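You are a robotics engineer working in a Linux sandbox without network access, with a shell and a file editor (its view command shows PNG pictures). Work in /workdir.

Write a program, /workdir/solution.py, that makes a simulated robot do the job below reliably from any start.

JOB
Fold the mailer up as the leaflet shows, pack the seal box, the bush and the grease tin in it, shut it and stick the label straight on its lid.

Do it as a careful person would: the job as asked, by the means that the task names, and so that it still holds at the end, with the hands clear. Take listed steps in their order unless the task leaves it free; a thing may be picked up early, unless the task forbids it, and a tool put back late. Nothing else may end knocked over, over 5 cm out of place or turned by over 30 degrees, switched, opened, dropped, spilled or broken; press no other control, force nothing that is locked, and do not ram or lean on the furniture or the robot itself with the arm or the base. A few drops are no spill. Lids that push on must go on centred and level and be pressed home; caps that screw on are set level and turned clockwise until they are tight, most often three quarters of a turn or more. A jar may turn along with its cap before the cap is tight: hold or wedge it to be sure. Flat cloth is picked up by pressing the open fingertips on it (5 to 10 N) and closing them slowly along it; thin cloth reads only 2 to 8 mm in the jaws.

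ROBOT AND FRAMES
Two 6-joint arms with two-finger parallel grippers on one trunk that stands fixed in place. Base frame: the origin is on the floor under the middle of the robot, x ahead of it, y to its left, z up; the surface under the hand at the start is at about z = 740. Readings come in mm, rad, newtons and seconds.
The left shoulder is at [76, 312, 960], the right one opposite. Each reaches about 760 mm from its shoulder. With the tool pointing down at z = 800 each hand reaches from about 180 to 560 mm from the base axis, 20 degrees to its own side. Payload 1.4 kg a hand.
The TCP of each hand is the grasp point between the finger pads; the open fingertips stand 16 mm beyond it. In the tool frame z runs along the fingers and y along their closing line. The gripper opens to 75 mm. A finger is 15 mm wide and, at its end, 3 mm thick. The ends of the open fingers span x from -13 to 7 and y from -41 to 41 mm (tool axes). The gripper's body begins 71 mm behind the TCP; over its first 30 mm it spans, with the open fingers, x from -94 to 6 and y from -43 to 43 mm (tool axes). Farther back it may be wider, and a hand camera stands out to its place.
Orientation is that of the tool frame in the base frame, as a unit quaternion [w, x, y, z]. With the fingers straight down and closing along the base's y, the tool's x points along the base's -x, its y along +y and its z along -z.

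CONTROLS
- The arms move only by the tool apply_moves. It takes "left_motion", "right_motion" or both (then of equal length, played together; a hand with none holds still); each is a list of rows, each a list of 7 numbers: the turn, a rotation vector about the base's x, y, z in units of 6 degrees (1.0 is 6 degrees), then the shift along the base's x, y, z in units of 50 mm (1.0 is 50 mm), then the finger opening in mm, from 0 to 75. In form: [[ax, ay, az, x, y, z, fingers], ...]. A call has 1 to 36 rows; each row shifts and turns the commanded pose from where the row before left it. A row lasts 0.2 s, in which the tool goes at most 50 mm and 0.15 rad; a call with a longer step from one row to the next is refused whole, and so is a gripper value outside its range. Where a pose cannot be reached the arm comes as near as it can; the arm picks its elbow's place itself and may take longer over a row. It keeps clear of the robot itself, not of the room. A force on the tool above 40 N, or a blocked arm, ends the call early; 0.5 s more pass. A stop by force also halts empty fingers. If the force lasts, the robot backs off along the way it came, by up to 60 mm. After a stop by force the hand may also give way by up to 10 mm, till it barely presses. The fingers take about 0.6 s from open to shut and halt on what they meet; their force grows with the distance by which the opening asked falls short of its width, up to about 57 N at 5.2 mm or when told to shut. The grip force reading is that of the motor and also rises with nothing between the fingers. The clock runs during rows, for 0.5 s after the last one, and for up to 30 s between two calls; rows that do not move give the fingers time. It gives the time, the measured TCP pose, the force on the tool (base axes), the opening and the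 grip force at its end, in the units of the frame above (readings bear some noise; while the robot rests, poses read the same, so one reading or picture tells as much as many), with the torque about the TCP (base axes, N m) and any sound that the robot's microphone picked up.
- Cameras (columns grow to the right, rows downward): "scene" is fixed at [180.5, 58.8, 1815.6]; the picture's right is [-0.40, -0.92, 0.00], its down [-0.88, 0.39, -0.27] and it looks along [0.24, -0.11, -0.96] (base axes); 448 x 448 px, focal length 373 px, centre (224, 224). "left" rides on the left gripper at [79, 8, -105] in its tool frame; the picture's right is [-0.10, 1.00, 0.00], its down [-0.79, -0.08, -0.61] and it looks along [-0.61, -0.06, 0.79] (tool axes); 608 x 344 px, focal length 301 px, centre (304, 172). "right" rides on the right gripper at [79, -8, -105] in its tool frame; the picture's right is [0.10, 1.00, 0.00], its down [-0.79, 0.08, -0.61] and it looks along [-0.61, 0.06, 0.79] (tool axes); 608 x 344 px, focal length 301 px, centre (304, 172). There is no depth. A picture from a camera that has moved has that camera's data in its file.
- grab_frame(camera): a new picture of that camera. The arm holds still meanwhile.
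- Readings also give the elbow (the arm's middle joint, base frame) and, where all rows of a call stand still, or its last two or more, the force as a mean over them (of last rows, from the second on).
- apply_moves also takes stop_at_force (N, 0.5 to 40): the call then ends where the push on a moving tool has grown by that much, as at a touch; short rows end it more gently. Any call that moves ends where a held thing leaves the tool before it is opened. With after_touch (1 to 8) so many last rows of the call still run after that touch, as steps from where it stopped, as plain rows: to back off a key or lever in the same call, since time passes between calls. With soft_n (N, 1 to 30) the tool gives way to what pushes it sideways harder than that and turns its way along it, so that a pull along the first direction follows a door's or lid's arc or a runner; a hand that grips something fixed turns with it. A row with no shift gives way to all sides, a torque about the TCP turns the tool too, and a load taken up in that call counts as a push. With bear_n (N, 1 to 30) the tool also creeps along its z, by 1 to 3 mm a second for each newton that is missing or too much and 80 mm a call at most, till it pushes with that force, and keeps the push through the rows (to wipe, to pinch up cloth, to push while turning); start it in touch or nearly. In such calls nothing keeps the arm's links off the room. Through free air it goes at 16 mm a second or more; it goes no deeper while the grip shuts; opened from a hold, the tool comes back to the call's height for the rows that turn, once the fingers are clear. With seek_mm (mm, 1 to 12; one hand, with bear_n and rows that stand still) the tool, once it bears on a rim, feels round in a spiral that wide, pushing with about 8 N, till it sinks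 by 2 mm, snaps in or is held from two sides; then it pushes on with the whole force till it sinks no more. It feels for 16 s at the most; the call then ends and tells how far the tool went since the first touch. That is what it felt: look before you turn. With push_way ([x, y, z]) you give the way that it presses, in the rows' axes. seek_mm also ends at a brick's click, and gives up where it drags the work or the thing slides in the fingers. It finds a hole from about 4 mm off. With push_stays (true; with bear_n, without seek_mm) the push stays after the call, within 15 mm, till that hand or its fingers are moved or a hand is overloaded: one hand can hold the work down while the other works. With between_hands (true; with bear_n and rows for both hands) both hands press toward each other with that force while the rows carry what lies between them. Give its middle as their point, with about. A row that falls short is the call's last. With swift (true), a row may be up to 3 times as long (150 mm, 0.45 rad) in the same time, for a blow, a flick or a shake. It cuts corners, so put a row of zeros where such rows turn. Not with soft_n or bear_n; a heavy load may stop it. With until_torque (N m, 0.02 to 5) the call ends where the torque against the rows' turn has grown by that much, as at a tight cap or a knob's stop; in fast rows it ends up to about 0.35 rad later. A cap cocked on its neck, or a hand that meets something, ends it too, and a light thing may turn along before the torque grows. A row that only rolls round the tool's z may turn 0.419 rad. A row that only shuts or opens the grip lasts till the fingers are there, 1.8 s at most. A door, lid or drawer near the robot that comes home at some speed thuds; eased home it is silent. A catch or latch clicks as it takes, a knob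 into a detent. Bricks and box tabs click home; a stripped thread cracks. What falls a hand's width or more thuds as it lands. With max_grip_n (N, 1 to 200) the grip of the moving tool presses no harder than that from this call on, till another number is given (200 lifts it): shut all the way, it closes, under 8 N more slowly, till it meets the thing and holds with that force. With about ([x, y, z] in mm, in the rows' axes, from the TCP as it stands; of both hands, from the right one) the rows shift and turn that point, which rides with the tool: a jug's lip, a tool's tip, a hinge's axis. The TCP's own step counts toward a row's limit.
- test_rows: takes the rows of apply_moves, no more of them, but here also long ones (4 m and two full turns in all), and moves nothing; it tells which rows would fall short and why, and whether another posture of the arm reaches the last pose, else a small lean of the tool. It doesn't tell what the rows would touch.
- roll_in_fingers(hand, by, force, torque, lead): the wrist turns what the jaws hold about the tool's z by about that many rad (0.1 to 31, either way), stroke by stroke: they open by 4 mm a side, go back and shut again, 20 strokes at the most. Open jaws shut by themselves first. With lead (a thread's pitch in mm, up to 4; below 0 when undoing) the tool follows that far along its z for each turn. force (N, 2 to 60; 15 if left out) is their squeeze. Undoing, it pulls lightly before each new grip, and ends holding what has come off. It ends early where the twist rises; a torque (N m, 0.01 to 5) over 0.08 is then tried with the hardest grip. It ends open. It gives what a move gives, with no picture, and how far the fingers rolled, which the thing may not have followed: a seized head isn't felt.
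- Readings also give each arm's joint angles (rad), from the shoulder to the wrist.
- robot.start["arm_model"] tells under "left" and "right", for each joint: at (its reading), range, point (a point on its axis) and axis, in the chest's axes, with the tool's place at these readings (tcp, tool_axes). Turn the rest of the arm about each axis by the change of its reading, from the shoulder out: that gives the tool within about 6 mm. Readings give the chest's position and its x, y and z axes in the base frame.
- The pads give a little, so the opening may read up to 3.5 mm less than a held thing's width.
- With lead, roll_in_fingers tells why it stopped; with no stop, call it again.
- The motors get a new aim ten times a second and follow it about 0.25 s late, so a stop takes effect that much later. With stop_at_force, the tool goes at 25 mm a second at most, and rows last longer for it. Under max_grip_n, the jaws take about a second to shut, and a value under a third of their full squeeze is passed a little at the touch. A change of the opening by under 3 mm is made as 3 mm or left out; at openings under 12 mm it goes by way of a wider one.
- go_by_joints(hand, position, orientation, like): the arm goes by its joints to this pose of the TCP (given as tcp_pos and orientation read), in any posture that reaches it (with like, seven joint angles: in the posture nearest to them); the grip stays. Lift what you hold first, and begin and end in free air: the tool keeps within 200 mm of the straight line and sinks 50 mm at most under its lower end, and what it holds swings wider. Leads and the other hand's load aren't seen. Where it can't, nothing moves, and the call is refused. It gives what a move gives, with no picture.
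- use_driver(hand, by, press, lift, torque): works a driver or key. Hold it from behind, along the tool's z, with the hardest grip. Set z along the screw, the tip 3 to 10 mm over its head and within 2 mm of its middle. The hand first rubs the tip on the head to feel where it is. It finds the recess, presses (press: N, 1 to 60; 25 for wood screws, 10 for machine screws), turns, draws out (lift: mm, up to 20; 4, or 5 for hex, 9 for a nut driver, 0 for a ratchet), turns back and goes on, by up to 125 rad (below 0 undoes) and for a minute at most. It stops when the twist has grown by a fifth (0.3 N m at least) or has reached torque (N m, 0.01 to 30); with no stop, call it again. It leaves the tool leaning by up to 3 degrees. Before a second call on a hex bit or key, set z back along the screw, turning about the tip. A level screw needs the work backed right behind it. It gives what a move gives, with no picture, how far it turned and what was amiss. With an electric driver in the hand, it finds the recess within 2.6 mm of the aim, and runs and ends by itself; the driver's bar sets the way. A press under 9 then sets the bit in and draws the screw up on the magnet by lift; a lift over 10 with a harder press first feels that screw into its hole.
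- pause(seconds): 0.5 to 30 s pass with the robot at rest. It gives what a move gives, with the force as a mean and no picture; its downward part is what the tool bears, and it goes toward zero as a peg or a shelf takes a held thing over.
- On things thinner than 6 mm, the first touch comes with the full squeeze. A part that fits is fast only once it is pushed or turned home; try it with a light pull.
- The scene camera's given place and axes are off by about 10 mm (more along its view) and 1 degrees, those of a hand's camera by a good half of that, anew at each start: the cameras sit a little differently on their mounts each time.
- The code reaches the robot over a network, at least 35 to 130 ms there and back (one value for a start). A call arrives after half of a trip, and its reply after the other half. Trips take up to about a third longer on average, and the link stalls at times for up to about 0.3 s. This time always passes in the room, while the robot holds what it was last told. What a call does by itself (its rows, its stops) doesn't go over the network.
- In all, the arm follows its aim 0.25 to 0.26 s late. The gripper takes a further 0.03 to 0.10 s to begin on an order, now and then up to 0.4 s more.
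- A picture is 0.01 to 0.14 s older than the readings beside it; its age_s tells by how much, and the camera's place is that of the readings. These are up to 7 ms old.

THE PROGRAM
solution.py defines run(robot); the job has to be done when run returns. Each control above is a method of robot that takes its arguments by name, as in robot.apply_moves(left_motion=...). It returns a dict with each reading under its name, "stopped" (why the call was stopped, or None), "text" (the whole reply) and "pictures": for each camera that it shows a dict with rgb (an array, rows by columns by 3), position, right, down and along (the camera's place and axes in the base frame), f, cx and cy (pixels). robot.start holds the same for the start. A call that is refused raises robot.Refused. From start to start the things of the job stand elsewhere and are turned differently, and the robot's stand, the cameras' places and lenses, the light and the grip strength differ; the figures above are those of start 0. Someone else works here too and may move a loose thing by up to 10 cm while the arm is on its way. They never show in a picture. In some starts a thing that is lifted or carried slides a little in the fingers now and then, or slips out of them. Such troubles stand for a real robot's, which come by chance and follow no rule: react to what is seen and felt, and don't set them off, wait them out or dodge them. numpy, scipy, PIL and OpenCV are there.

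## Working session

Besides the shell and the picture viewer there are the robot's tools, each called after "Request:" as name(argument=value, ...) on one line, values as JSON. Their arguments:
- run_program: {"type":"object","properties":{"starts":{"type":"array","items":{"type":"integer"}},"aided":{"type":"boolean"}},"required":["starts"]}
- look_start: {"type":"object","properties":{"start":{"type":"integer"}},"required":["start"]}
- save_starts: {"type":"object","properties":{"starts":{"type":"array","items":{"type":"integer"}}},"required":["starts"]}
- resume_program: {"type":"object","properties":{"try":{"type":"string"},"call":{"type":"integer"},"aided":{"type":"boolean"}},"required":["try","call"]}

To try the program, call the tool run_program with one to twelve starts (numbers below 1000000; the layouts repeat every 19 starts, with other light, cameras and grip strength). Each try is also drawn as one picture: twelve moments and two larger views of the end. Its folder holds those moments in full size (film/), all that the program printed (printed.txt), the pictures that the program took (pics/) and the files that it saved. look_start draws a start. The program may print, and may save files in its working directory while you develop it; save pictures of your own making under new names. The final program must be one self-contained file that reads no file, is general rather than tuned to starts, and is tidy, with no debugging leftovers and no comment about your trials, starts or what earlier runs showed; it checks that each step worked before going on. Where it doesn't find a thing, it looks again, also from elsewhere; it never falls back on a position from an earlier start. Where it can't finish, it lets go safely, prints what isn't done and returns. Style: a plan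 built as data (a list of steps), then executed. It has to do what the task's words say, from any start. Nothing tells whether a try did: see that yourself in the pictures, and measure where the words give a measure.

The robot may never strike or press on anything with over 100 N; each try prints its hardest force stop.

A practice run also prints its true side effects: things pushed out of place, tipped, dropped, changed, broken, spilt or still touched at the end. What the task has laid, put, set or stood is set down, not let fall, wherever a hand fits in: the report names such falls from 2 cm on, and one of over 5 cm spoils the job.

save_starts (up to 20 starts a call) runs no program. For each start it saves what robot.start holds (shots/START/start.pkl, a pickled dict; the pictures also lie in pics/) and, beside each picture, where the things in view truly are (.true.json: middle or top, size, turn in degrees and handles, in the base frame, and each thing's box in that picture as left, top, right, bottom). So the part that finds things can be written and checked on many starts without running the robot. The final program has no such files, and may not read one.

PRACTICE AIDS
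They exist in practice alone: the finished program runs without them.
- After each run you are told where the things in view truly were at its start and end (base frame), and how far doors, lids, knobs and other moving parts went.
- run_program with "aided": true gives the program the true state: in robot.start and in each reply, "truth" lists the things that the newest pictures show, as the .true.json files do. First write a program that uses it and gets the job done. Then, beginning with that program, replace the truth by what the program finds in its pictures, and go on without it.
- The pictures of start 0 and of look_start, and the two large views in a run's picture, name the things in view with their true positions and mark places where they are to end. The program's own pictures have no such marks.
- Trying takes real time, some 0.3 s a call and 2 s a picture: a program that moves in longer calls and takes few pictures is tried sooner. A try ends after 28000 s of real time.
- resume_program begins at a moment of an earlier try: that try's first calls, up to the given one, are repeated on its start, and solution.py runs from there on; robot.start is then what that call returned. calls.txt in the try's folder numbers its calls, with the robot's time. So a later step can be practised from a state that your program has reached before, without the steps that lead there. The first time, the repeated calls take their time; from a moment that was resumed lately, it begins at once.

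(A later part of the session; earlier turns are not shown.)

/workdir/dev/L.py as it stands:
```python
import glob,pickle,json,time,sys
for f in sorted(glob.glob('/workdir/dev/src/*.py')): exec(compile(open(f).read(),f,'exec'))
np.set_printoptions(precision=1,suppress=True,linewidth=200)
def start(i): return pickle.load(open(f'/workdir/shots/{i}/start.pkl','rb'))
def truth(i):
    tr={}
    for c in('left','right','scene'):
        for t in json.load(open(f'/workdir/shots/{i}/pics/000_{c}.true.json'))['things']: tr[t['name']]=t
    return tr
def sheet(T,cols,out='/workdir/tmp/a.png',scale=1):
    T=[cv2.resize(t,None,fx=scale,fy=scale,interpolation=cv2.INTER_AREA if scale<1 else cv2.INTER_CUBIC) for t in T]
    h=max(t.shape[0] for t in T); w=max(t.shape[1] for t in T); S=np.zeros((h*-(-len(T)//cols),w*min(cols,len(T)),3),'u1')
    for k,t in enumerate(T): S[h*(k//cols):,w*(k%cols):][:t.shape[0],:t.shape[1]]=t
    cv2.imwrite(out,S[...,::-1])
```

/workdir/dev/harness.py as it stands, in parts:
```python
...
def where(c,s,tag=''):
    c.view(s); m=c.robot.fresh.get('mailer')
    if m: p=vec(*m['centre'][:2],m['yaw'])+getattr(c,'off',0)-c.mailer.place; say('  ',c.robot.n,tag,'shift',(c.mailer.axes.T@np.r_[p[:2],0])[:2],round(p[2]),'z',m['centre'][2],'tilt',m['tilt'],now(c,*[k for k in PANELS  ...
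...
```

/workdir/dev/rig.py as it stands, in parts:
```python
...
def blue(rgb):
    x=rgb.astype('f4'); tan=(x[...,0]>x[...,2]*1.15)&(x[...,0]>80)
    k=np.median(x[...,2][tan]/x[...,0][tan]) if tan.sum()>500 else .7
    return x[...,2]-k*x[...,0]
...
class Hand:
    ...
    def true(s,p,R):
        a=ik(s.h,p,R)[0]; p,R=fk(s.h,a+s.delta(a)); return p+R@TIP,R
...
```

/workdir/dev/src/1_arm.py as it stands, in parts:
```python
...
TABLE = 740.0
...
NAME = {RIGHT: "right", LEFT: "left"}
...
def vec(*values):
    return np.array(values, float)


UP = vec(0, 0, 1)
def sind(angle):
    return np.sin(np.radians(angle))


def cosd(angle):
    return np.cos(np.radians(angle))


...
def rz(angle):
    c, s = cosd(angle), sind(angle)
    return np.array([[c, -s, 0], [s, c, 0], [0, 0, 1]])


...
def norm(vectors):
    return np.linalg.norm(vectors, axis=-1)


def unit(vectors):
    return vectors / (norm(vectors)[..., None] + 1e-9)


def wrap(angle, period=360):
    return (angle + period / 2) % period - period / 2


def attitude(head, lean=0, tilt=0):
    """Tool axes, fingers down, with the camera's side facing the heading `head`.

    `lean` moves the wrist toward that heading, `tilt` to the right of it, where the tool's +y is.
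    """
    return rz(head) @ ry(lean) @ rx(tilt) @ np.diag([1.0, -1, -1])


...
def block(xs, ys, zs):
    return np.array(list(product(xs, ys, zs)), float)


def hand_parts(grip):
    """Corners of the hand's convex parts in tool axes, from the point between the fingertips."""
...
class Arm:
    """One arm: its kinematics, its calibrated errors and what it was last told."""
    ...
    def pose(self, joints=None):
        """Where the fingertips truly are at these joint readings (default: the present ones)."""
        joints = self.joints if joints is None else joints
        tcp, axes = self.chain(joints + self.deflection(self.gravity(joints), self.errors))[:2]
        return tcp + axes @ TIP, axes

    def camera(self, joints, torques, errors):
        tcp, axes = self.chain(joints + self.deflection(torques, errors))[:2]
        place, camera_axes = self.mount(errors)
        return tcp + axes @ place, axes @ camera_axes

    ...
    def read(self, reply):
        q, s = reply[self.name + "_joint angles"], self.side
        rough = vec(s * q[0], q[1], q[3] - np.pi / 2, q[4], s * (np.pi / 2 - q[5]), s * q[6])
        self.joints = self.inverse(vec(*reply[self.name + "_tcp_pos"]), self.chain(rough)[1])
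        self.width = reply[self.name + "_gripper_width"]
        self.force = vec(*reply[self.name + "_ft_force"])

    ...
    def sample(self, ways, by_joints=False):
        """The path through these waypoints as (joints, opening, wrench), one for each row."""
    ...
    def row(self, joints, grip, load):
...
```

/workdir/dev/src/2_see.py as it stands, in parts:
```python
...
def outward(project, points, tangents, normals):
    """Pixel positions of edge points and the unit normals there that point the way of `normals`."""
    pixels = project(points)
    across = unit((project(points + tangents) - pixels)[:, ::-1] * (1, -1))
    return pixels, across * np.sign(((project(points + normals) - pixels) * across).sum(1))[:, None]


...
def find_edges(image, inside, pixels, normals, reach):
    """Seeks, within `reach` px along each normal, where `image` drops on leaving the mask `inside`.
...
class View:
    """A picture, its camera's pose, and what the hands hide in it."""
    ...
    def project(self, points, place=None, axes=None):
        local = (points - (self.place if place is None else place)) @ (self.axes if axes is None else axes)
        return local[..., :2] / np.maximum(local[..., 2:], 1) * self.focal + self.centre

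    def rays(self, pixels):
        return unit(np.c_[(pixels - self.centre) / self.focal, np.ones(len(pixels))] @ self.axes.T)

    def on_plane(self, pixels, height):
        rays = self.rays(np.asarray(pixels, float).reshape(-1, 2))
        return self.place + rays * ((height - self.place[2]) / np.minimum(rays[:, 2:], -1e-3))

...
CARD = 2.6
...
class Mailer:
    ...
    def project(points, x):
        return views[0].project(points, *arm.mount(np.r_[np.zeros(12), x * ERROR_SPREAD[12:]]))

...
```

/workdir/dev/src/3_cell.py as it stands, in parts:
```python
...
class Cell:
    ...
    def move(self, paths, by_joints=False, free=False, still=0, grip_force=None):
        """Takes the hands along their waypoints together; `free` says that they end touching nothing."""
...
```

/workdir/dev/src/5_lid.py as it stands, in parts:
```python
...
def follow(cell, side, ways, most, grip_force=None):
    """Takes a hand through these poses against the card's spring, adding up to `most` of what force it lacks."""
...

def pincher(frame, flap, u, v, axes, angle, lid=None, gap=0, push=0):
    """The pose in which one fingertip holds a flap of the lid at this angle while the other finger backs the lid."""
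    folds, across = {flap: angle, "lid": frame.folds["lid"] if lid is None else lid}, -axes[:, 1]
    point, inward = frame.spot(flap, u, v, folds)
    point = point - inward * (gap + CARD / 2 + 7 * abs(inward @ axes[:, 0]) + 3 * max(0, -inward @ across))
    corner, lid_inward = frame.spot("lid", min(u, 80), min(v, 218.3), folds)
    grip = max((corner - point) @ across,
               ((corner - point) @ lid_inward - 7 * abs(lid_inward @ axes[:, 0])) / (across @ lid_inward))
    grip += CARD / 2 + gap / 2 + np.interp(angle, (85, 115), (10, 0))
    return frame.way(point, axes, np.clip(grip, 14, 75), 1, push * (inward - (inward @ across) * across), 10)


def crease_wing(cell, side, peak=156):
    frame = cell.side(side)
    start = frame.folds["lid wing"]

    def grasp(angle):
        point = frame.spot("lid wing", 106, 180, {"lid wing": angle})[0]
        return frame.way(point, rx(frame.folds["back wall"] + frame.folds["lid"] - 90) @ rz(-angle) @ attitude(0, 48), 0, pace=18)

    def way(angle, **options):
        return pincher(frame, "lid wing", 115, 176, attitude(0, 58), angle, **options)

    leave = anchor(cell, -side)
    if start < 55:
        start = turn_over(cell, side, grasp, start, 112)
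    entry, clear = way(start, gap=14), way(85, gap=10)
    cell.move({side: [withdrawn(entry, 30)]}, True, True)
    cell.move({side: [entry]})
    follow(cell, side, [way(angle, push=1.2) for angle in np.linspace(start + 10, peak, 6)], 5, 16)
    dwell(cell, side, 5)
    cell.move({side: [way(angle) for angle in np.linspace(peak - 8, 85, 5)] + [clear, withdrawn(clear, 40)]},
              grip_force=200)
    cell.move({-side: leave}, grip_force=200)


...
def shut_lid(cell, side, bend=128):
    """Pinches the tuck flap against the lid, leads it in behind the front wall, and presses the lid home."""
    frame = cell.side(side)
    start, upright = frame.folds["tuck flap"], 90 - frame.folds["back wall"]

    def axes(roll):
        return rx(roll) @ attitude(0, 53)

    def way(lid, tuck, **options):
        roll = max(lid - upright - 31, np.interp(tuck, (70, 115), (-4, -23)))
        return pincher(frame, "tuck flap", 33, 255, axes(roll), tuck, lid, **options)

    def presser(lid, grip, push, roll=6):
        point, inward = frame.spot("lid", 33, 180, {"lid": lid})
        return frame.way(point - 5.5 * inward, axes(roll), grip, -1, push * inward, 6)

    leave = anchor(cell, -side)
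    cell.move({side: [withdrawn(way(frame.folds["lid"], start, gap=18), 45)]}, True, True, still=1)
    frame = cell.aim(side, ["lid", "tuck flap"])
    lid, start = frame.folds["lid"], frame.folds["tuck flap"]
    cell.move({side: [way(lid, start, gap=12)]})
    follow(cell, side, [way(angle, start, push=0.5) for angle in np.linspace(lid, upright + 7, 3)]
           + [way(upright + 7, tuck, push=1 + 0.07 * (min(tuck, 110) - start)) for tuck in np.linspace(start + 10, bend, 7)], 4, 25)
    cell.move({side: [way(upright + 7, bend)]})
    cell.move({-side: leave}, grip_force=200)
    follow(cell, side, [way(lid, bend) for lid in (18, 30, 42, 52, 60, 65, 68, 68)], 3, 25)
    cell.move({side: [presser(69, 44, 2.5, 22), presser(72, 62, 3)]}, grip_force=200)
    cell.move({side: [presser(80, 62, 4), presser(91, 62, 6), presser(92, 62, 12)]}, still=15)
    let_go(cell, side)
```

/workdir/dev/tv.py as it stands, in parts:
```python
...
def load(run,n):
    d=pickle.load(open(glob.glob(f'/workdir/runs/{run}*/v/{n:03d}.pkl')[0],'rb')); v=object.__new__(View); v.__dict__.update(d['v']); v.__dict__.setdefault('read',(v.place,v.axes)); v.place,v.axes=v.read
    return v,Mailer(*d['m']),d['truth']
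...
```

View /workdir/tmp/a.png

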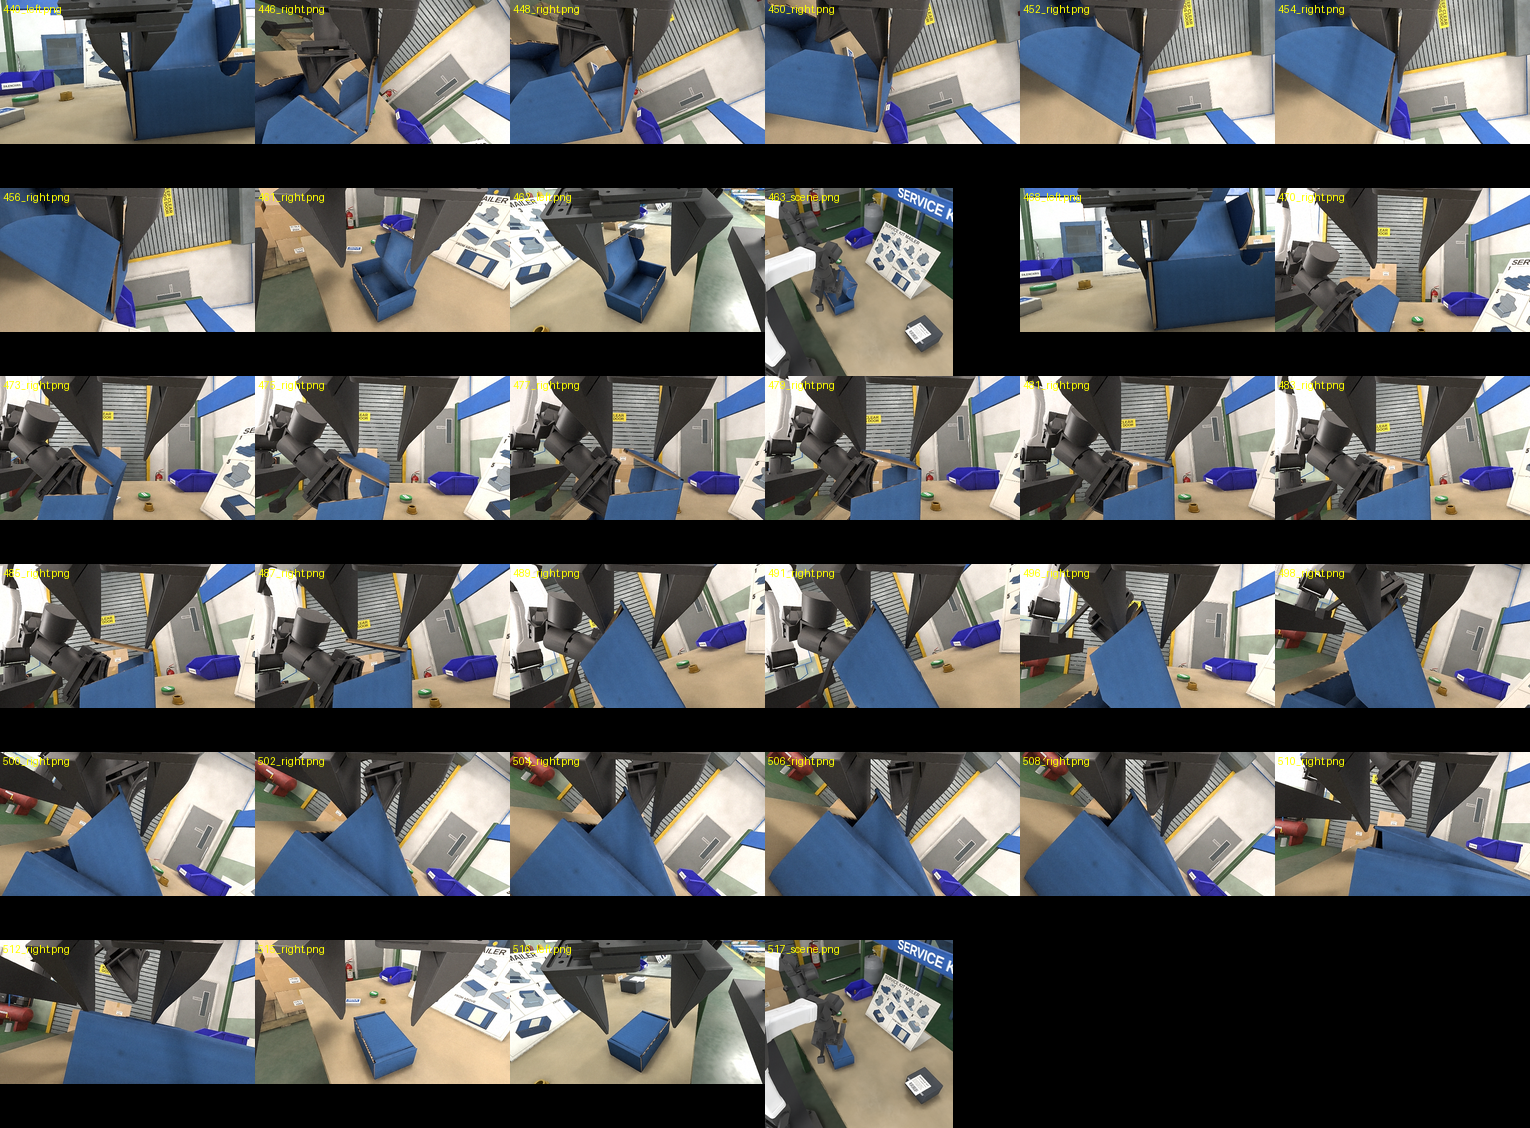

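```bash
cd /workdir; python3 - <<'E'
p='dev/src/5_lid.py'; s=open(p).read()
s=s.replace("def pincher(frame, flap, u, v, axes, angle, lid=None, gap=0, push=0):","def pincher(frame, flap, u, v, axes, angle, lid=None, gap=0, push=0, slack=10):")
s=s.replace("grip += CARD / 2 + gap / 2 + np.interp(angle, (85, 115), (10, 0))","grip += CARD / 2 + gap / 2 + np.interp(angle, (85, 115), (slack, 0))")
s=s.replace("axes(roll), tuck, lid, **options)","axes(roll), tuck, lid, slack=np.interp(tuck, (85, 110), (24, 70)), **options)") if 0 else s
i=s.index("    follow(cell, side, [way(angle, start, push=0.5)"); j=s.index("    cell.move({-side: leave}, grip_force=200)\n    follow(cell, side, [way(lid, bend)")
s=s[:i]+'''    follow(cell, side, [way(np.interp(tuck, (start, 100, bend), (lid, lid + 12, upright + 5)), tuck,
                            push=1 + 0.06 * (min(tuck, 110) - start)) for tuck in np.linspace(start + 8, bend, 7)], 3, 25)
    cell.move({side: [way(upright + 5, bend)]})
'''+s[j:]
s=s.replace("axes, angle, lid=None, gap=0, push=0, slack=10):","axes, angle, lid=None, gap=0, push=0, slack=0):")
s=s.replace("grip += CARD / 2 + gap / 2 + np.interp(angle, (85, 115), (slack, 0))","grip += CARD / 2 + gap / 2 + slack")
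s=s.replace('attitude(0, 58), angle, **options)','attitude(0, 58), angle,\n                       slack=np.interp(angle, (85, 115), (10, 0)), **options)')
s=s.replace("axes(roll), tuck, lid, **options)","axes(roll), tuck, lid,\n                       slack=np.interp(tuck, (103, 123), (22, 0)), **options)")
open(p,'w').write(s)
E
ls runs/029_start5/v | head -30; cat > tmp/c1.py <<'E'
exec(open('/workdir/dev/L.py').read())
T=[]
for kind in ('seal box','bush','grease tin','label'):
    L=[]
    for i in range(19):
        S=start(i)
        for c in('left','right'):
            for t in json.load(open(f'/workdir/shots/{i}/pics/000_{c}.true.json'))['things']:
                if t['name']==kind and t.get('box'):
                    l,tp,r,b=t['box']; cx,cy=(l+r)//2,(tp+b)//2; h=int(max(r-l,b-tp)*.75)
                    if min(cx-h,cy-h)>=0 and cx+h<608 and cy+h<344: L.append((h,cv2.resize(S['pictures'][c]['rgb'][int(cy-h):int(cy+h),int(cx-h):int(cx+h)][::-1,::-1],(170,170),interpolation=cv2.INTER_CUBIC)))
    L=[l[1] for l in sorted(L,key=lambda l:-l[0])[:9]]; T+=L+[np.zeros((170,170,3),'u1')]*(9-len(L))
sheet(T,9)
print({k:v for k,v in truth(5).items() if not k.startswith('mailer')})
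E
python3 tmp/c1.py
```

```text
002.pkl
002_scene.png
004.pkl
004_right.png
005.pkl
005_left.png
007.pkl
007_right.png
008.pkl
008_left.png
011.pkl
011_right.png
013.pkl
013_right.png
015.pkl
015_right.png
017.pkl
017_right.png
019.pkl
019_right.png
021.pkl
021_right.png
023.pkl
023_right.png
025.pkl
025_right.png
028.pkl
028_left.png
030.pkl
030_left.png
{'seal box': {'name': 'seal box', 'centre': [476.0, 268.0, 748.0], 'size': [70.0, 46.0, 17.0], 'yaw': -32.0, 'tilt': 0, 'foot_top_z': [740.0, 757.0], 'box': [139, 189, 151, 204]}, 'bush': {'name': 'bush', 'centre': [608.0, 206.0, 749.0], 'size': [34.0, 34.0, 18.0], 'yaw': 171.0, 'tilt': 0, 'foot_top_z': [740.0, 758.0], 'box': [184, 187, 196, 198]}, 'grease tin': {'name': 'grease tin', 'centre': [608.0, 294.0, 749.0], 'size': [47.0, 47.0, 18.0], 'yaw': -75.0, 'tilt': 0, 'foot_top_z': [740.0, 758.0], 'box': [167, 168, 183, 183]}, 'label': {'name': 'label', 'centre': [626.0, -426.0, 815.0], 'size': [70.0, 90.0, 0.0], 'yaw': -94.0, 'tilt': 0, 'foot_top_z': [814.0, 816.0], 'box': [334, 321, 396, 371]}}
```

View /workdir/tmp/a.png

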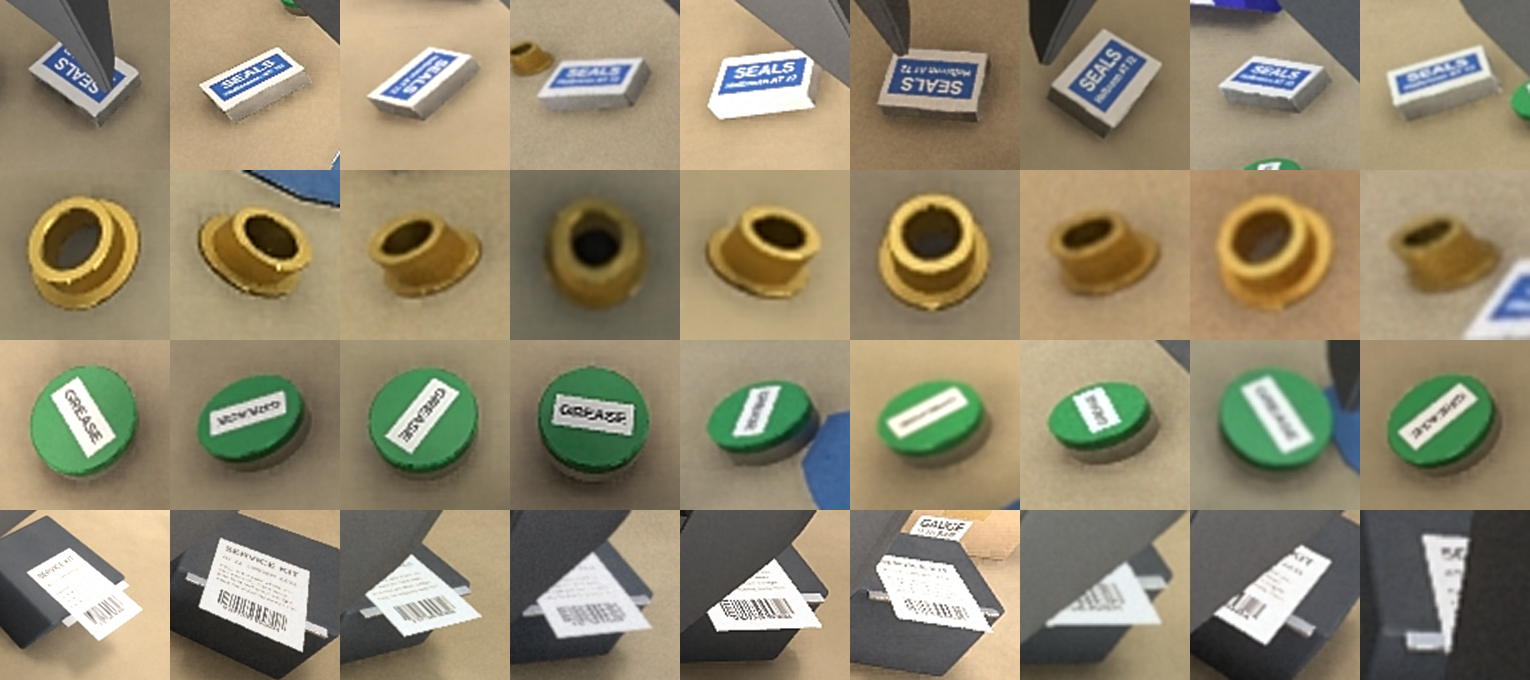

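```bash
cd /workdir; cat > tmp/c2.py <<'E'
exec(open('/workdir/dev/L.py').read())
def chroma(rgb):
    l=np.log(rgb.astype('f4')+8); return l[...,0]-l[...,1],l[...,1]-l[...,2]
for i in range(19):
    S=start(i); row=[]
    for c in('scene','left'):
        rgb=S['pictures'][c]['rgb']; a,b=chroma(rgb); o=c[0]+':'
        for t in json.load(open(f'/workdir/shots/{i}/pics/000_{c}.true.json'))['things']:
            if not t.get('box'): continue
            l,tp,r,bt=[int(max(0,x)) for x in t['box']]; A,B=a[tp:bt,l:r].ravel(),b[tp:bt,l:r].ravel()
            if len(A)<20: continue
            if t['name']=='bush':
                k=B>=np.percentile(B,60); ring=np.s_[max(0,tp-8):bt+8,max(0,l-8):r+8]; o+=f' T({np.median(a[ring]):.2f},{np.percentile(b[ring],30):.2f}) B({np.median(A[k]):.2f},{np.median(B[k]):.2f})'
            if t['name']=='grease tin': k=A<=np.percentile(A,30); o+=f' G({np.median(A[k]):.2f},{np.median(B[k]):.2f})'
            if t['name']=='seal box': k=B<=np.percentile(B,12); o+=f' S({np.median(A[k]):.2f},{np.median(B[k]):.2f})'
        row.append(o.replace('0.','.'))
    print(i,*row)
E
python3 tmp/c2.py; python3 - <<'E'
import glob,cv2,numpy as np
exec(open('/workdir/dev/L.py').read())
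T=[]
for s in (5,7,11):
    for n in ('002_scene','004_right','005_left','007_right','008_left'):
        im=cv2.imread(f'/workdir/runs/029_start{s}/v/{n}.png')[...,::-1]; T.append(cv2.resize(im,(344,344)) if 'scene' in n else im[::-1,::-1])
sheet(T,5,scale=.55)
E
```

```text
0 s: S(-.19,-.31) T(.10,.22) B(.15,.61) G(-.38,.36) l: S(-.39,-.45) T(.09,.24) B(.32,1.14) G(-.70,.49)
1 s: S(-.10,-.21) T(.13,.11) B(.32,.88) G(-.64,.56) l: S(-.14,-.23) T(.11,.26) B(.33,1.11) G(-.69,.52)
2 s: S(-.31,-.41) T(.12,.21) B(.33,1.08) G(-.68,.51) l: S(-.28,-.40) T(.15,.23) B(.33,1.05) G(-.59,.49)
3 s: S(-.25,-.35) G(-.31,.44) l: S(-.23,-.37) T(.21,.28) B(.36,.92) G(-.55,.53)
4 s: S(-.16,-.29) T(.13,.25) B(.30,.90) G(-.66,.57) l: S(-.20,-.36) T(.14,.21) B(.35,1.08) G(-.64,.48)
5 s: S(-.19,-.35) T(.10,.22) B(.30,.97) G(-.67,.51) l: G(-.72,.47)
6 s: T(.14,.19) B(.33,.98) G(-.62,.58) l: S(-.28,-.42) G(-.81,.61)
7 s: S(-.16,-.28) T(.09,.17) B(.08,.43) G(-.69,.47) l: S(-.22,-.35) T(.08,.11) B(.22,.65) G(-.83,.51)
8 s: S(-.42,-.50) T(.14,.23) B(.36,1.15) G(-.83,.58) l: S(-.35,-.47) T(.14,.22) B(.34,1.07) G(-.53,.45)
9 s: S(-.22,-.27) G(-.62,.54) l: S(-.18,-.30) T(.16,.27) B(.37,1.16)
10 s: S(-.22,-.32) G(-.69,.46) l: S(-.31,-.43) T(.16,.25) B(.34,.94) G(-.70,.54)
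11 s: S(-.11,-.26) G(-.56,.56) l: S(-.39,-.49) T(.12,.24) B(.33,1.10) G(-.51,.42)
12 s: S(-.25,-.38) T(.14,.24) B(.40,1.25) G(-.52,.51) l: S(-.38,-.50) T(.12,.19) B(.34,1.04) G(-.68,.45)
13 s: S(-.23,-.37) T(.07,.16) B(.23,.80) G(-.55,.37) l: S(-.28,-.40) T(.05,.18) B(.21,.75) G(-.67,.41)
14 s: S(-.25,-.38) T(.08,.18) B(.30,1.10) l: S(-.23,-.39) T(.11,.20) B(.29,.94) G(-.74,.48)
15 s: S(-.30,-.44) G(-.75,.55) l: T(.13,.21) B(.23,.73) G(-.71,.51)
16 s: S(-.27,-.38) T(.10,.22) B(.34,1.50) G(-.61,.47) l: S(-.28,-.41) T(.14,.27) B(.35,1.11)
17 s: S(-.35,-.46) T(.12,.10) B(.31,.95) l: T(.09,.22) B(.27,.88) G(-.64,.45)
18 s: S(-.20,-.34) T(.10,.22) B(.32,1.06) G(-.17,.31) l: S(-.32,-.43) T(.12,.23) B(.24,.76) G(-.74,.55)
```

View /workdir/tmp/a.png

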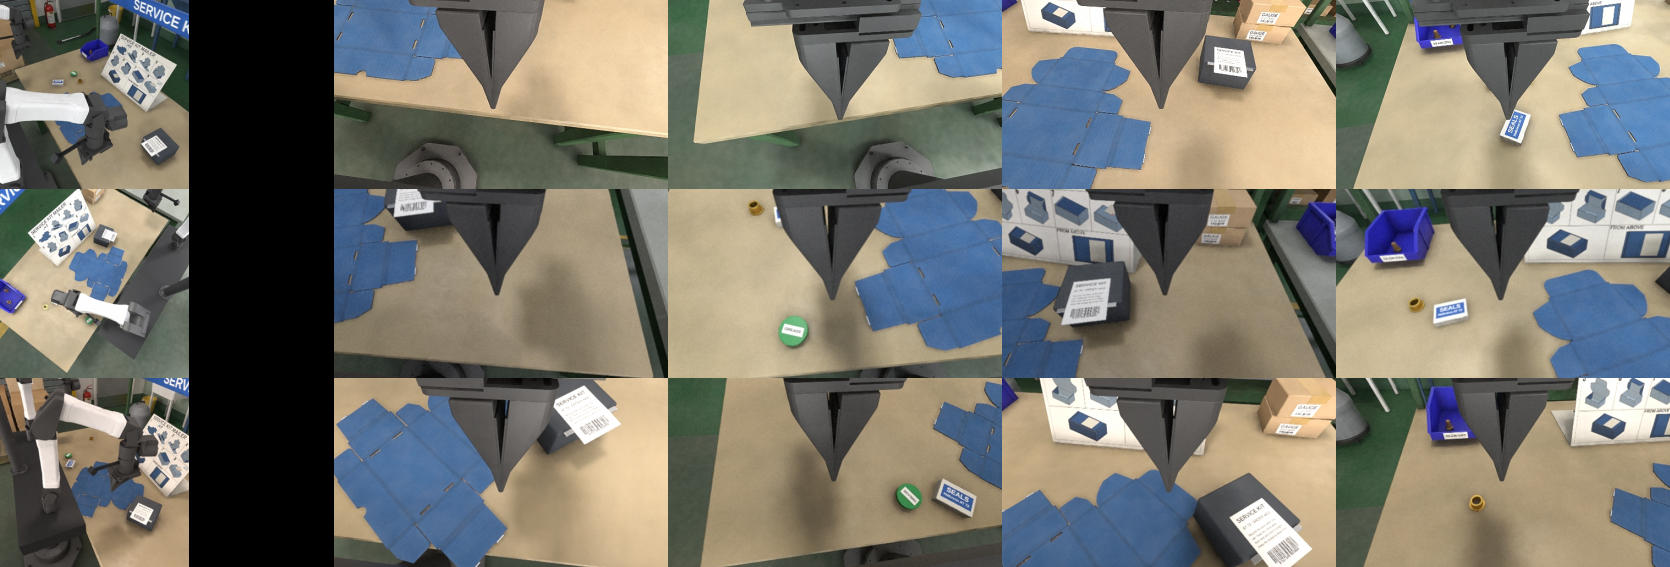

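```bash
cd /workdir; cat > dev/src/2_things.py <<'E'


# ---------------------------------------------------------------- the parts, the label and the table

# A part: the test for its colour, the height and size of what has that colour, its width in the jaws,
# and its place in the mailer's left side with the hand's lean there.
Part = namedtuple("Part", "colour height size width place lean")
PARTS = {
    "seal box": Part(lambda warm, yellow: (warm < -0.05) & (yellow < -0.16), 17, (59, 33), 46, (-31, 4), 30),
    "bush": Part(lambda warm, yellow: (warm > 0.05) & (yellow > 0.55), 7.5, (37, 34), 26, (20, -23), 22),
    "grease tin": Part(lambda warm, yellow: (warm < -0.2) & (yellow > 0.2), 15, (48, 47), 47, (37, 21), 38),
}
LABEL_SIZE, FEEDER_HEIGHT = (90, 70), 75


def chroma(view):
    """The picture's log ratios of red to green and of green to blue."""
    logs = np.log(cv2.GaussianBlur(view.rgb.astype(np.float32), (0, 0), 0.6) + 8)
    return logs[..., 0] - logs[..., 1], logs[..., 1] - logs[..., 2]


def wood(view):
    """Where the picture has the table's colour (nan if hidden)."""
    warm, yellow = chroma(view)
    return np.where(view.hidden, np.nan, (warm > 0.02) & (warm < 0.3) & (yellow > 0.11) & (yellow < 0.5))


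def patches(view, mask, height):
    """The unhidden patches of a mask as rectangles at this height: middle, heading, length and width."""
    border = np.pad(view.hidden[1:-1, 1:-1], 1, constant_values=True)
    for contour in cv2.findContours(mask.astype(np.uint8), cv2.RETR_EXTERNAL, cv2.CHAIN_APPROX_NONE)[0]:
        pixels = contour[:, 0]
        if len(pixels) < 16 or border[pixels[:, 1], pixels[:, 0]].any() or view.rays(pixels)[:, 2].max() > -0.3:
            continue
        rim = pixels + 0.5 * unit(pixels - pixels.mean(0))
        hull = cv2.convexHull(view.on_plane(rim, TABLE + height)[:, :2].astype(np.float32))
        _, sides, angle = cv2.minAreaRect(hull)
        moments = cv2.moments(hull)
        yield vec(moments["m10"], moments["m01"]) / moments["m00"], angle + 90 * (sides[1] > sides[0]), vec(*sorted(sides)[::-1])


def ring(middle, radius, height=0):
    angles = np.arange(0, 360, 10)
    return np.c_[middle[0] + radius * cosd(angles), middle[1] + radius * sind(angles), np.full(36, TABLE + height)]


def spot_part(name, views):
    """Where a part is (x, y, heading of its long side), by the view that shows it best; None if none does."""
    part, found = PARTS[name], []
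    for view in views:
        ground = wood(view)
        for middle, heading, size in patches(view, part.colour(*chroma(view)), part.height):
            sight = np.r_[middle, TABLE] - view.place
            misfit = np.abs(size / part.size - 1).max()
            around = sample(ground, view.project(ring(middle, part.size[0] / 2 + 26)), 0)
            if misfit < 0.35 and np.nansum(around) > 0.45 * np.isfinite(around).sum() + 1:
                found.append((norm(sight) ** 2 / -sight[2] * (0.15 + misfit), vec(*middle, heading), size))
    return min(found, key=lambda entry: entry[0])[1:] if found else None
E
cat > tmp/c3.py <<'E'
__name__='x'; exec(open('/workdir/dev/tv.py').read())
for i in range(19):
    S=start(i); T=truth(i); arms={s:Arm(s,S) for s in NAME}; hands=[p@a.pose()[1].T+a.pose()[0] for a in arms.values() for p in hand_parts(75)[:6]]; row=[]
    for c in('scene','left','right'):
        p=S['pictures'][c]; v=View(p,vec(*p['position']),np.c_[p['right'],p['down'],p['along']],hands if c!='scene' else [])
        for k in PARTS:
            f=spot_part(k,[v])
            if f is not None: row.append(f"{c[0]}{k[0]}:{norm(f[0][:2]-T[k]['centre'][:2]):.0f} {f[1].round().astype(int)}"+(f" {wrap(f[0][2]-T[k]['yaw'],180):.0f}" if k[0]=='s' else ''))
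    print(i,*row)
E
python3 tmp/c3.py
```

```text
0 ss:7 [60 26] 1 sb:10 [26 26] lb:16 [43 33] rs:4 [59 29] -2
1 sb:33 [35 25] lb:16 [48 32] rs:32 [61 29] 2
2 ss:9 [60 29] 0 sb:16 [48 27] sg:14 [52 49] lb:38 [38 28] rg:49 [57 47]
3 ls:3 [60 27] 2 lb:7 [37 36] lg:14 [50 48] rg:54 [64 53]
4 ss:6 [56 23] -2 sb:7 [47 27] sg:6 [50 47] ls:5 [60 27] -1 rb:59 [47 28]
5 sb:14 [39 28] sg:18 [52 46] rs:55 [66 33] -4
6 sb:14 [47 22] sg:13 [53 47]
7 sg:17 [50 45] ls:15 [60 26] 1 rs:9 [61 28] 0
8 ss:10 [63 30] -0 sb:6 [32 29] sg:9 [54 50] lb:9 [36 30] lg:6 [49 48]
9 lb:5 [42 33]
10 ss:28 [63 29] 1 sg:26 [61 47] lb:23 [36 33] lg:27 [57 49] rs:28 [60 28] 1
11 sg:21 [52 48] lb:23 [49 32]
12 ss:36 [60 28] 0 sb:40 [29 24] sg:40 [53 45] lb:6 [31 27] lg:14 [50 49] rg:46 [60 52]
13 ss:8 [62 29] -1 sb:7 [30 28] sg:8 [51 50] ls:17 [63 30] 2 lb:8 [32 32] rs:36 [58 27] -3 rg:21 [53 47]
14 lb:10 [34 33] lg:7 [52 49] rs:31 [55 27] 0 rb:26 [37 31]
15 ss:16 [61 28] -5 sg:14 [59 47] lg:22 [54 49]
16 ss:14 [40 27] 2 sg:7 [52 49] lb:39 [45 29]
17 ss:29 [54 28] 3 lb:4 [37 34] lg:4 [50 50] rs:31 [63 30] -1 rg:40 [62 51]
18 ss:32 [57 27] 1 sb:30 [42 27] ls:19 [58 27] -1 lg:22 [51 47]
```

```bash
cd /workdir; python3 - <<'E'
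p='dev/src/2_things.py'; s=open(p).read()
s=s.replace("17, (59, 33), 46, (-31, 4), 30)","17, (59, 28), 46, (31, 4), 30)").replace("(20, -23), 22","(-20, -23), 22").replace("(37, 21), 38","(-37, 21), 38").replace("and its place in the mailer's left side with the hand's lean there.","and its place in the mailer with the hand's lean there.")
s+='''

def spot_label(views):
    """Where the label lies on its feeder (x, y, turn), by the view that shows it best; None if none does."""
    found = []
    for view in views:
        blue = cv2.GaussianBlur(view.rgb[..., 2].astype(np.float32), (0, 0), 0.6)
        warm, yellow = chroma(view)
        level = np.median(blue[wood(view) == 1]) if (wood(view) == 1).any() else 255
        white = ((np.abs(yellow) < 0.1) & (np.abs(warm) < 0.1) & (blue > level)).astype(np.uint8)
        for middle, heading, size in patches(view, cv2.morphologyEx(white, cv2.MORPH_CLOSE, np.ones((3, 3))), FEEDER_HEIGHT):
            around = ring(middle, 58, FEEDER_HEIGHT)
            dark = sample(np.where(view.hidden, np.nan, blue), view.project(around)) < 0.75 * level
            if not (75 < size[0] < 125 and 55 < size[1] < 115 and dark.sum() > 11):
                continue
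            back = around[dark].mean(0)[:2] - middle
            place, share = fit_label(view, blue, vec(*middle, np.degrees(np.arctan2(-back[0], back[1]))), 40)
            if share > 0.6:
                found.append((norm(np.r_[middle, TABLE] - view.place) / share, place))
    return min(found, key=lambda entry: entry[0])[1] if found else None


def label_border(place, height):
    """Points along the label's border and the outward normals there."""
    half, steps = vec(*LABEL_SIZE[::-1], 0) / 2, np.linspace(-0.9, 0.9, 14)
    normals = np.repeat([(1, 0, 0), (0, 1, 0), (-1, 0, 0), (0, -1, 0)], 14, 0)
    points = (normals + np.cross(UP, normals) * np.tile(steps, 4)[:, None]) * half
    return points @ rz(place[2]).T + vec(*place[:2], TABLE + height), normals @ rz(place[2]).T


def fit_label(view, blue, place, span, height=FEEDER_HEIGHT):
    """Fits the label's outline to a picture, from within `span` degrees. Returns its place and the share borne out."""
    blue, inside, fits = np.where(view.hidden, np.nan, blue), np.ones(blue.shape), []
    for turn in np.arange(-span, span + 1, 20):
        x = place + (0, 0, turn)
        for reach in (14, 8, 4, 2):
            points, normals = label_border(x, height)
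            pixels, across = outward(view.project, points, np.cross(UP, normals), normals)
            found, drop = find_edges(blue, inside, pixels, across, reach * view.focal / norm(points[0] - view.place) + 1)
            good = np.nan_to_num(drop) > 0.12
            x = least_squares(lambda x: np.r_[((view.project(label_border(x, height)[0]) - found) * across).sum(1)[good],
                                              0.01 * (x - place)], x, loss="cauchy", f_scale=reach / 3, max_nfev=10).x
        fits.append((x, good.mean()))
    return max(fits, key=lambda fit: fit[1])


GRID = block(np.arange(100, 801, 10), np.arange(-650, 701, 10), (TABLE,)).reshape(71, 136, 3)


def bare_table(views):
    """For each point of the grid, in how many views it shows the table's colour, and in how many it shows at all."""
    seen = np.array([np.where((GRID - view.place) @ view.axes[:, 2] > 0, sample(wood(view), view.project(GRID), 0), np.nan)
                     for view in views])
    return np.nansum(seen, 0), np.isfinite(seen).sum(0)
'''
open(p,'w').write(s)
E
cat > tmp/c4.py <<'E'
__name__='x'; exec(open('/workdir/dev/tv.py').read())
for i in range(19):
    S=start(i); T=truth(i); arms={s:Arm(s,S) for s in NAME}; hands=[p@a.pose()[1].T+a.pose()[0] for a in arms.values() for p in hand_parts(75)[:6]]; row=[]
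    for c in('scene','left','right'):
        p=S['pictures'][c]; v=View(p,vec(*p['position']),np.c_[p['right'],p['down'],p['along']],hands if c!='scene' else [])
        f=spot_label([v]); t=T['label']
        if f is not None: row.append(f"{c[0]}:{norm(f[:2]-t['centre'][:2]):.0f},{wrap(f[2]-t['yaw']):.0f}")
    print(i,*row,end=' | ')
out=[]
for s in (5,7,11):
    D=pickle.load(open(f'/workdir/runs/029_start{s}/st/43.pkl','rb')); V=[]
    arms={g:object.__new__(Arm) for g in NAME}
    for g in NAME: arms[g].__dict__.update(D['arms'][g][2])
    for f in sorted(glob.glob(f'/workdir/runs/029_start{s}/v/*.pkl')):
        v=load(f'029_start{s}',int(f[-7:-4]))[0]
        if hasattr(v,'side'): v.place,v.axes=arms[v.side].camera(v.joints,v.torques,arms[v.side].errors); V.append(v)
    T=truth(s); t=time.time(); print(); print(s,D['mailer'][2]['place']-(*T['mailer']['centre'][:2],T['mailer']['yaw']),spot_label(V)-(*T['label']['centre'][:2],T['label']['yaw']),[(k[0],f[0]-(*T[k]['centre'][:2],T[k]['yaw']),f[1]) if (f:=spot_part(k,V)) else None for k in PARTS],round(time.time()-t,1))
    a,b=bare_table(V); im=np.stack([np.where(a>0,255,0),np.where(a>0,255*a/np.maximum(b,1),0),np.where(b==0,255,0)],-1).astype('u1')[::-1,::-1]; out.append(cv2.resize(im,None,fx=4,fy=4,interpolation=cv2.INTER_NEAREST))
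sheet(out,3)
E
python3 tmp/c4.py
```

```text
0 s:16,111 | 1 s:8,-180 | 2 | 3 s:18,-0 | 4 | 5 s:1,-1 | 6 s:8,180 | 7 s:18,20 | 8 s:41,-5 | 9 s:31,-4 | 10 s:15,-167 | 11 s:19,-179 | 12 s:408,159 | 13 s:14,0 | 14 s:8,-180 | 15 | 16 s:17,179 | 17 s:13,180 | 18 r:6,179 | 
5 [-6.2  1.1  0.5] [ -8.3  -0.5 180.4] [('s', array([ -9.6,   3.6, 180. ]), array([59.8, 28.5])), ('b', array([ -11.6,   -1.3, -140.9]), array([45.8, 30.2])), ('g', array([ -5.1,   4.5, 115.4]), array([61.8, 48.6]))] 0.6

7 [ 7.4 -0.5  0.2] [-1.5 -8.5 -0.1] [('s', array([  6.7,   0.1, 179.5]), array([60.2, 28.3])), ('b', array([ 6.6, -0.6,  7.5]), array([41.4, 31. ])), ('g', array([  7.1,   2.8, 149.5]), array([49., 48.]))] 0.4
Traceback (most recent call last):
  File "/workdir/tmp/c4.py", line 17, in <module>
    T=truth(s); t=time.time(); print(); print(s,D['mailer'][2]['place']-(*T['mailer']['centre'][:2],T['mailer']['yaw']),spot_label(V)-(*T['label']['centre'][:2],T['label']['yaw']),[(k[0],f[0]-(*T[k]['centre'][:2],T[k]['yaw']),f[1]) if (f:=spot_part(k,V)) else None for k in PARTS],round(time.time()-t,1))
                                                                                                                        ~~~~~~~~~~~~~^~~~~~~~~~~~~~~~~~~~~~~~~~~~~~~~~~~~~~~~~~~~~~
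TypeError: unsupported operand type(s) for -: 'NoneType' and 'tuple'
```

```bash
cd /workdir; cat > tmp/c5.py <<'E'
__name__='x'; exec(open('/workdir/dev/tv.py').read())
out=[]
def crop(v,t):
    c=v.project(vec(*t['centre'])); h=int(110*v.focal/norm(vec(*t['centre'])-v.place))
    M=np.float32([[70/h,0,70-c[0]*70/h],[0,70/h,70-c[1]*70/h]]); warm,yellow=chroma(v); blue=v.rgb[...,2].astype('f4'); level=np.median(blue[wood(v)==1])
    m=np.stack([(abs(yellow)<.1)&(abs(warm)<.1),blue>level,v.hidden],-1).astype('u1')*255
    return np.concatenate([cv2.warpAffine(x,M,(140,140)) for x in (v.rgb,m)])
for i in range(19):
    S=start(i); T=truth(i); arms={s:Arm(s,S) for s in NAME}
    p=S['pictures']['scene']; v=View(p,vec(*p['position']),np.c_[p['right'],p['down'],p['along']],[]); out.append(crop(v,T['label']))
for s in (5,7,11):
    v=load(f'029_start{s}',7)[0]; out.append(crop(v,truth(s)['label']))
sheet(out,11)
E
python3 tmp/c5.py
```

```text
(no output)
```

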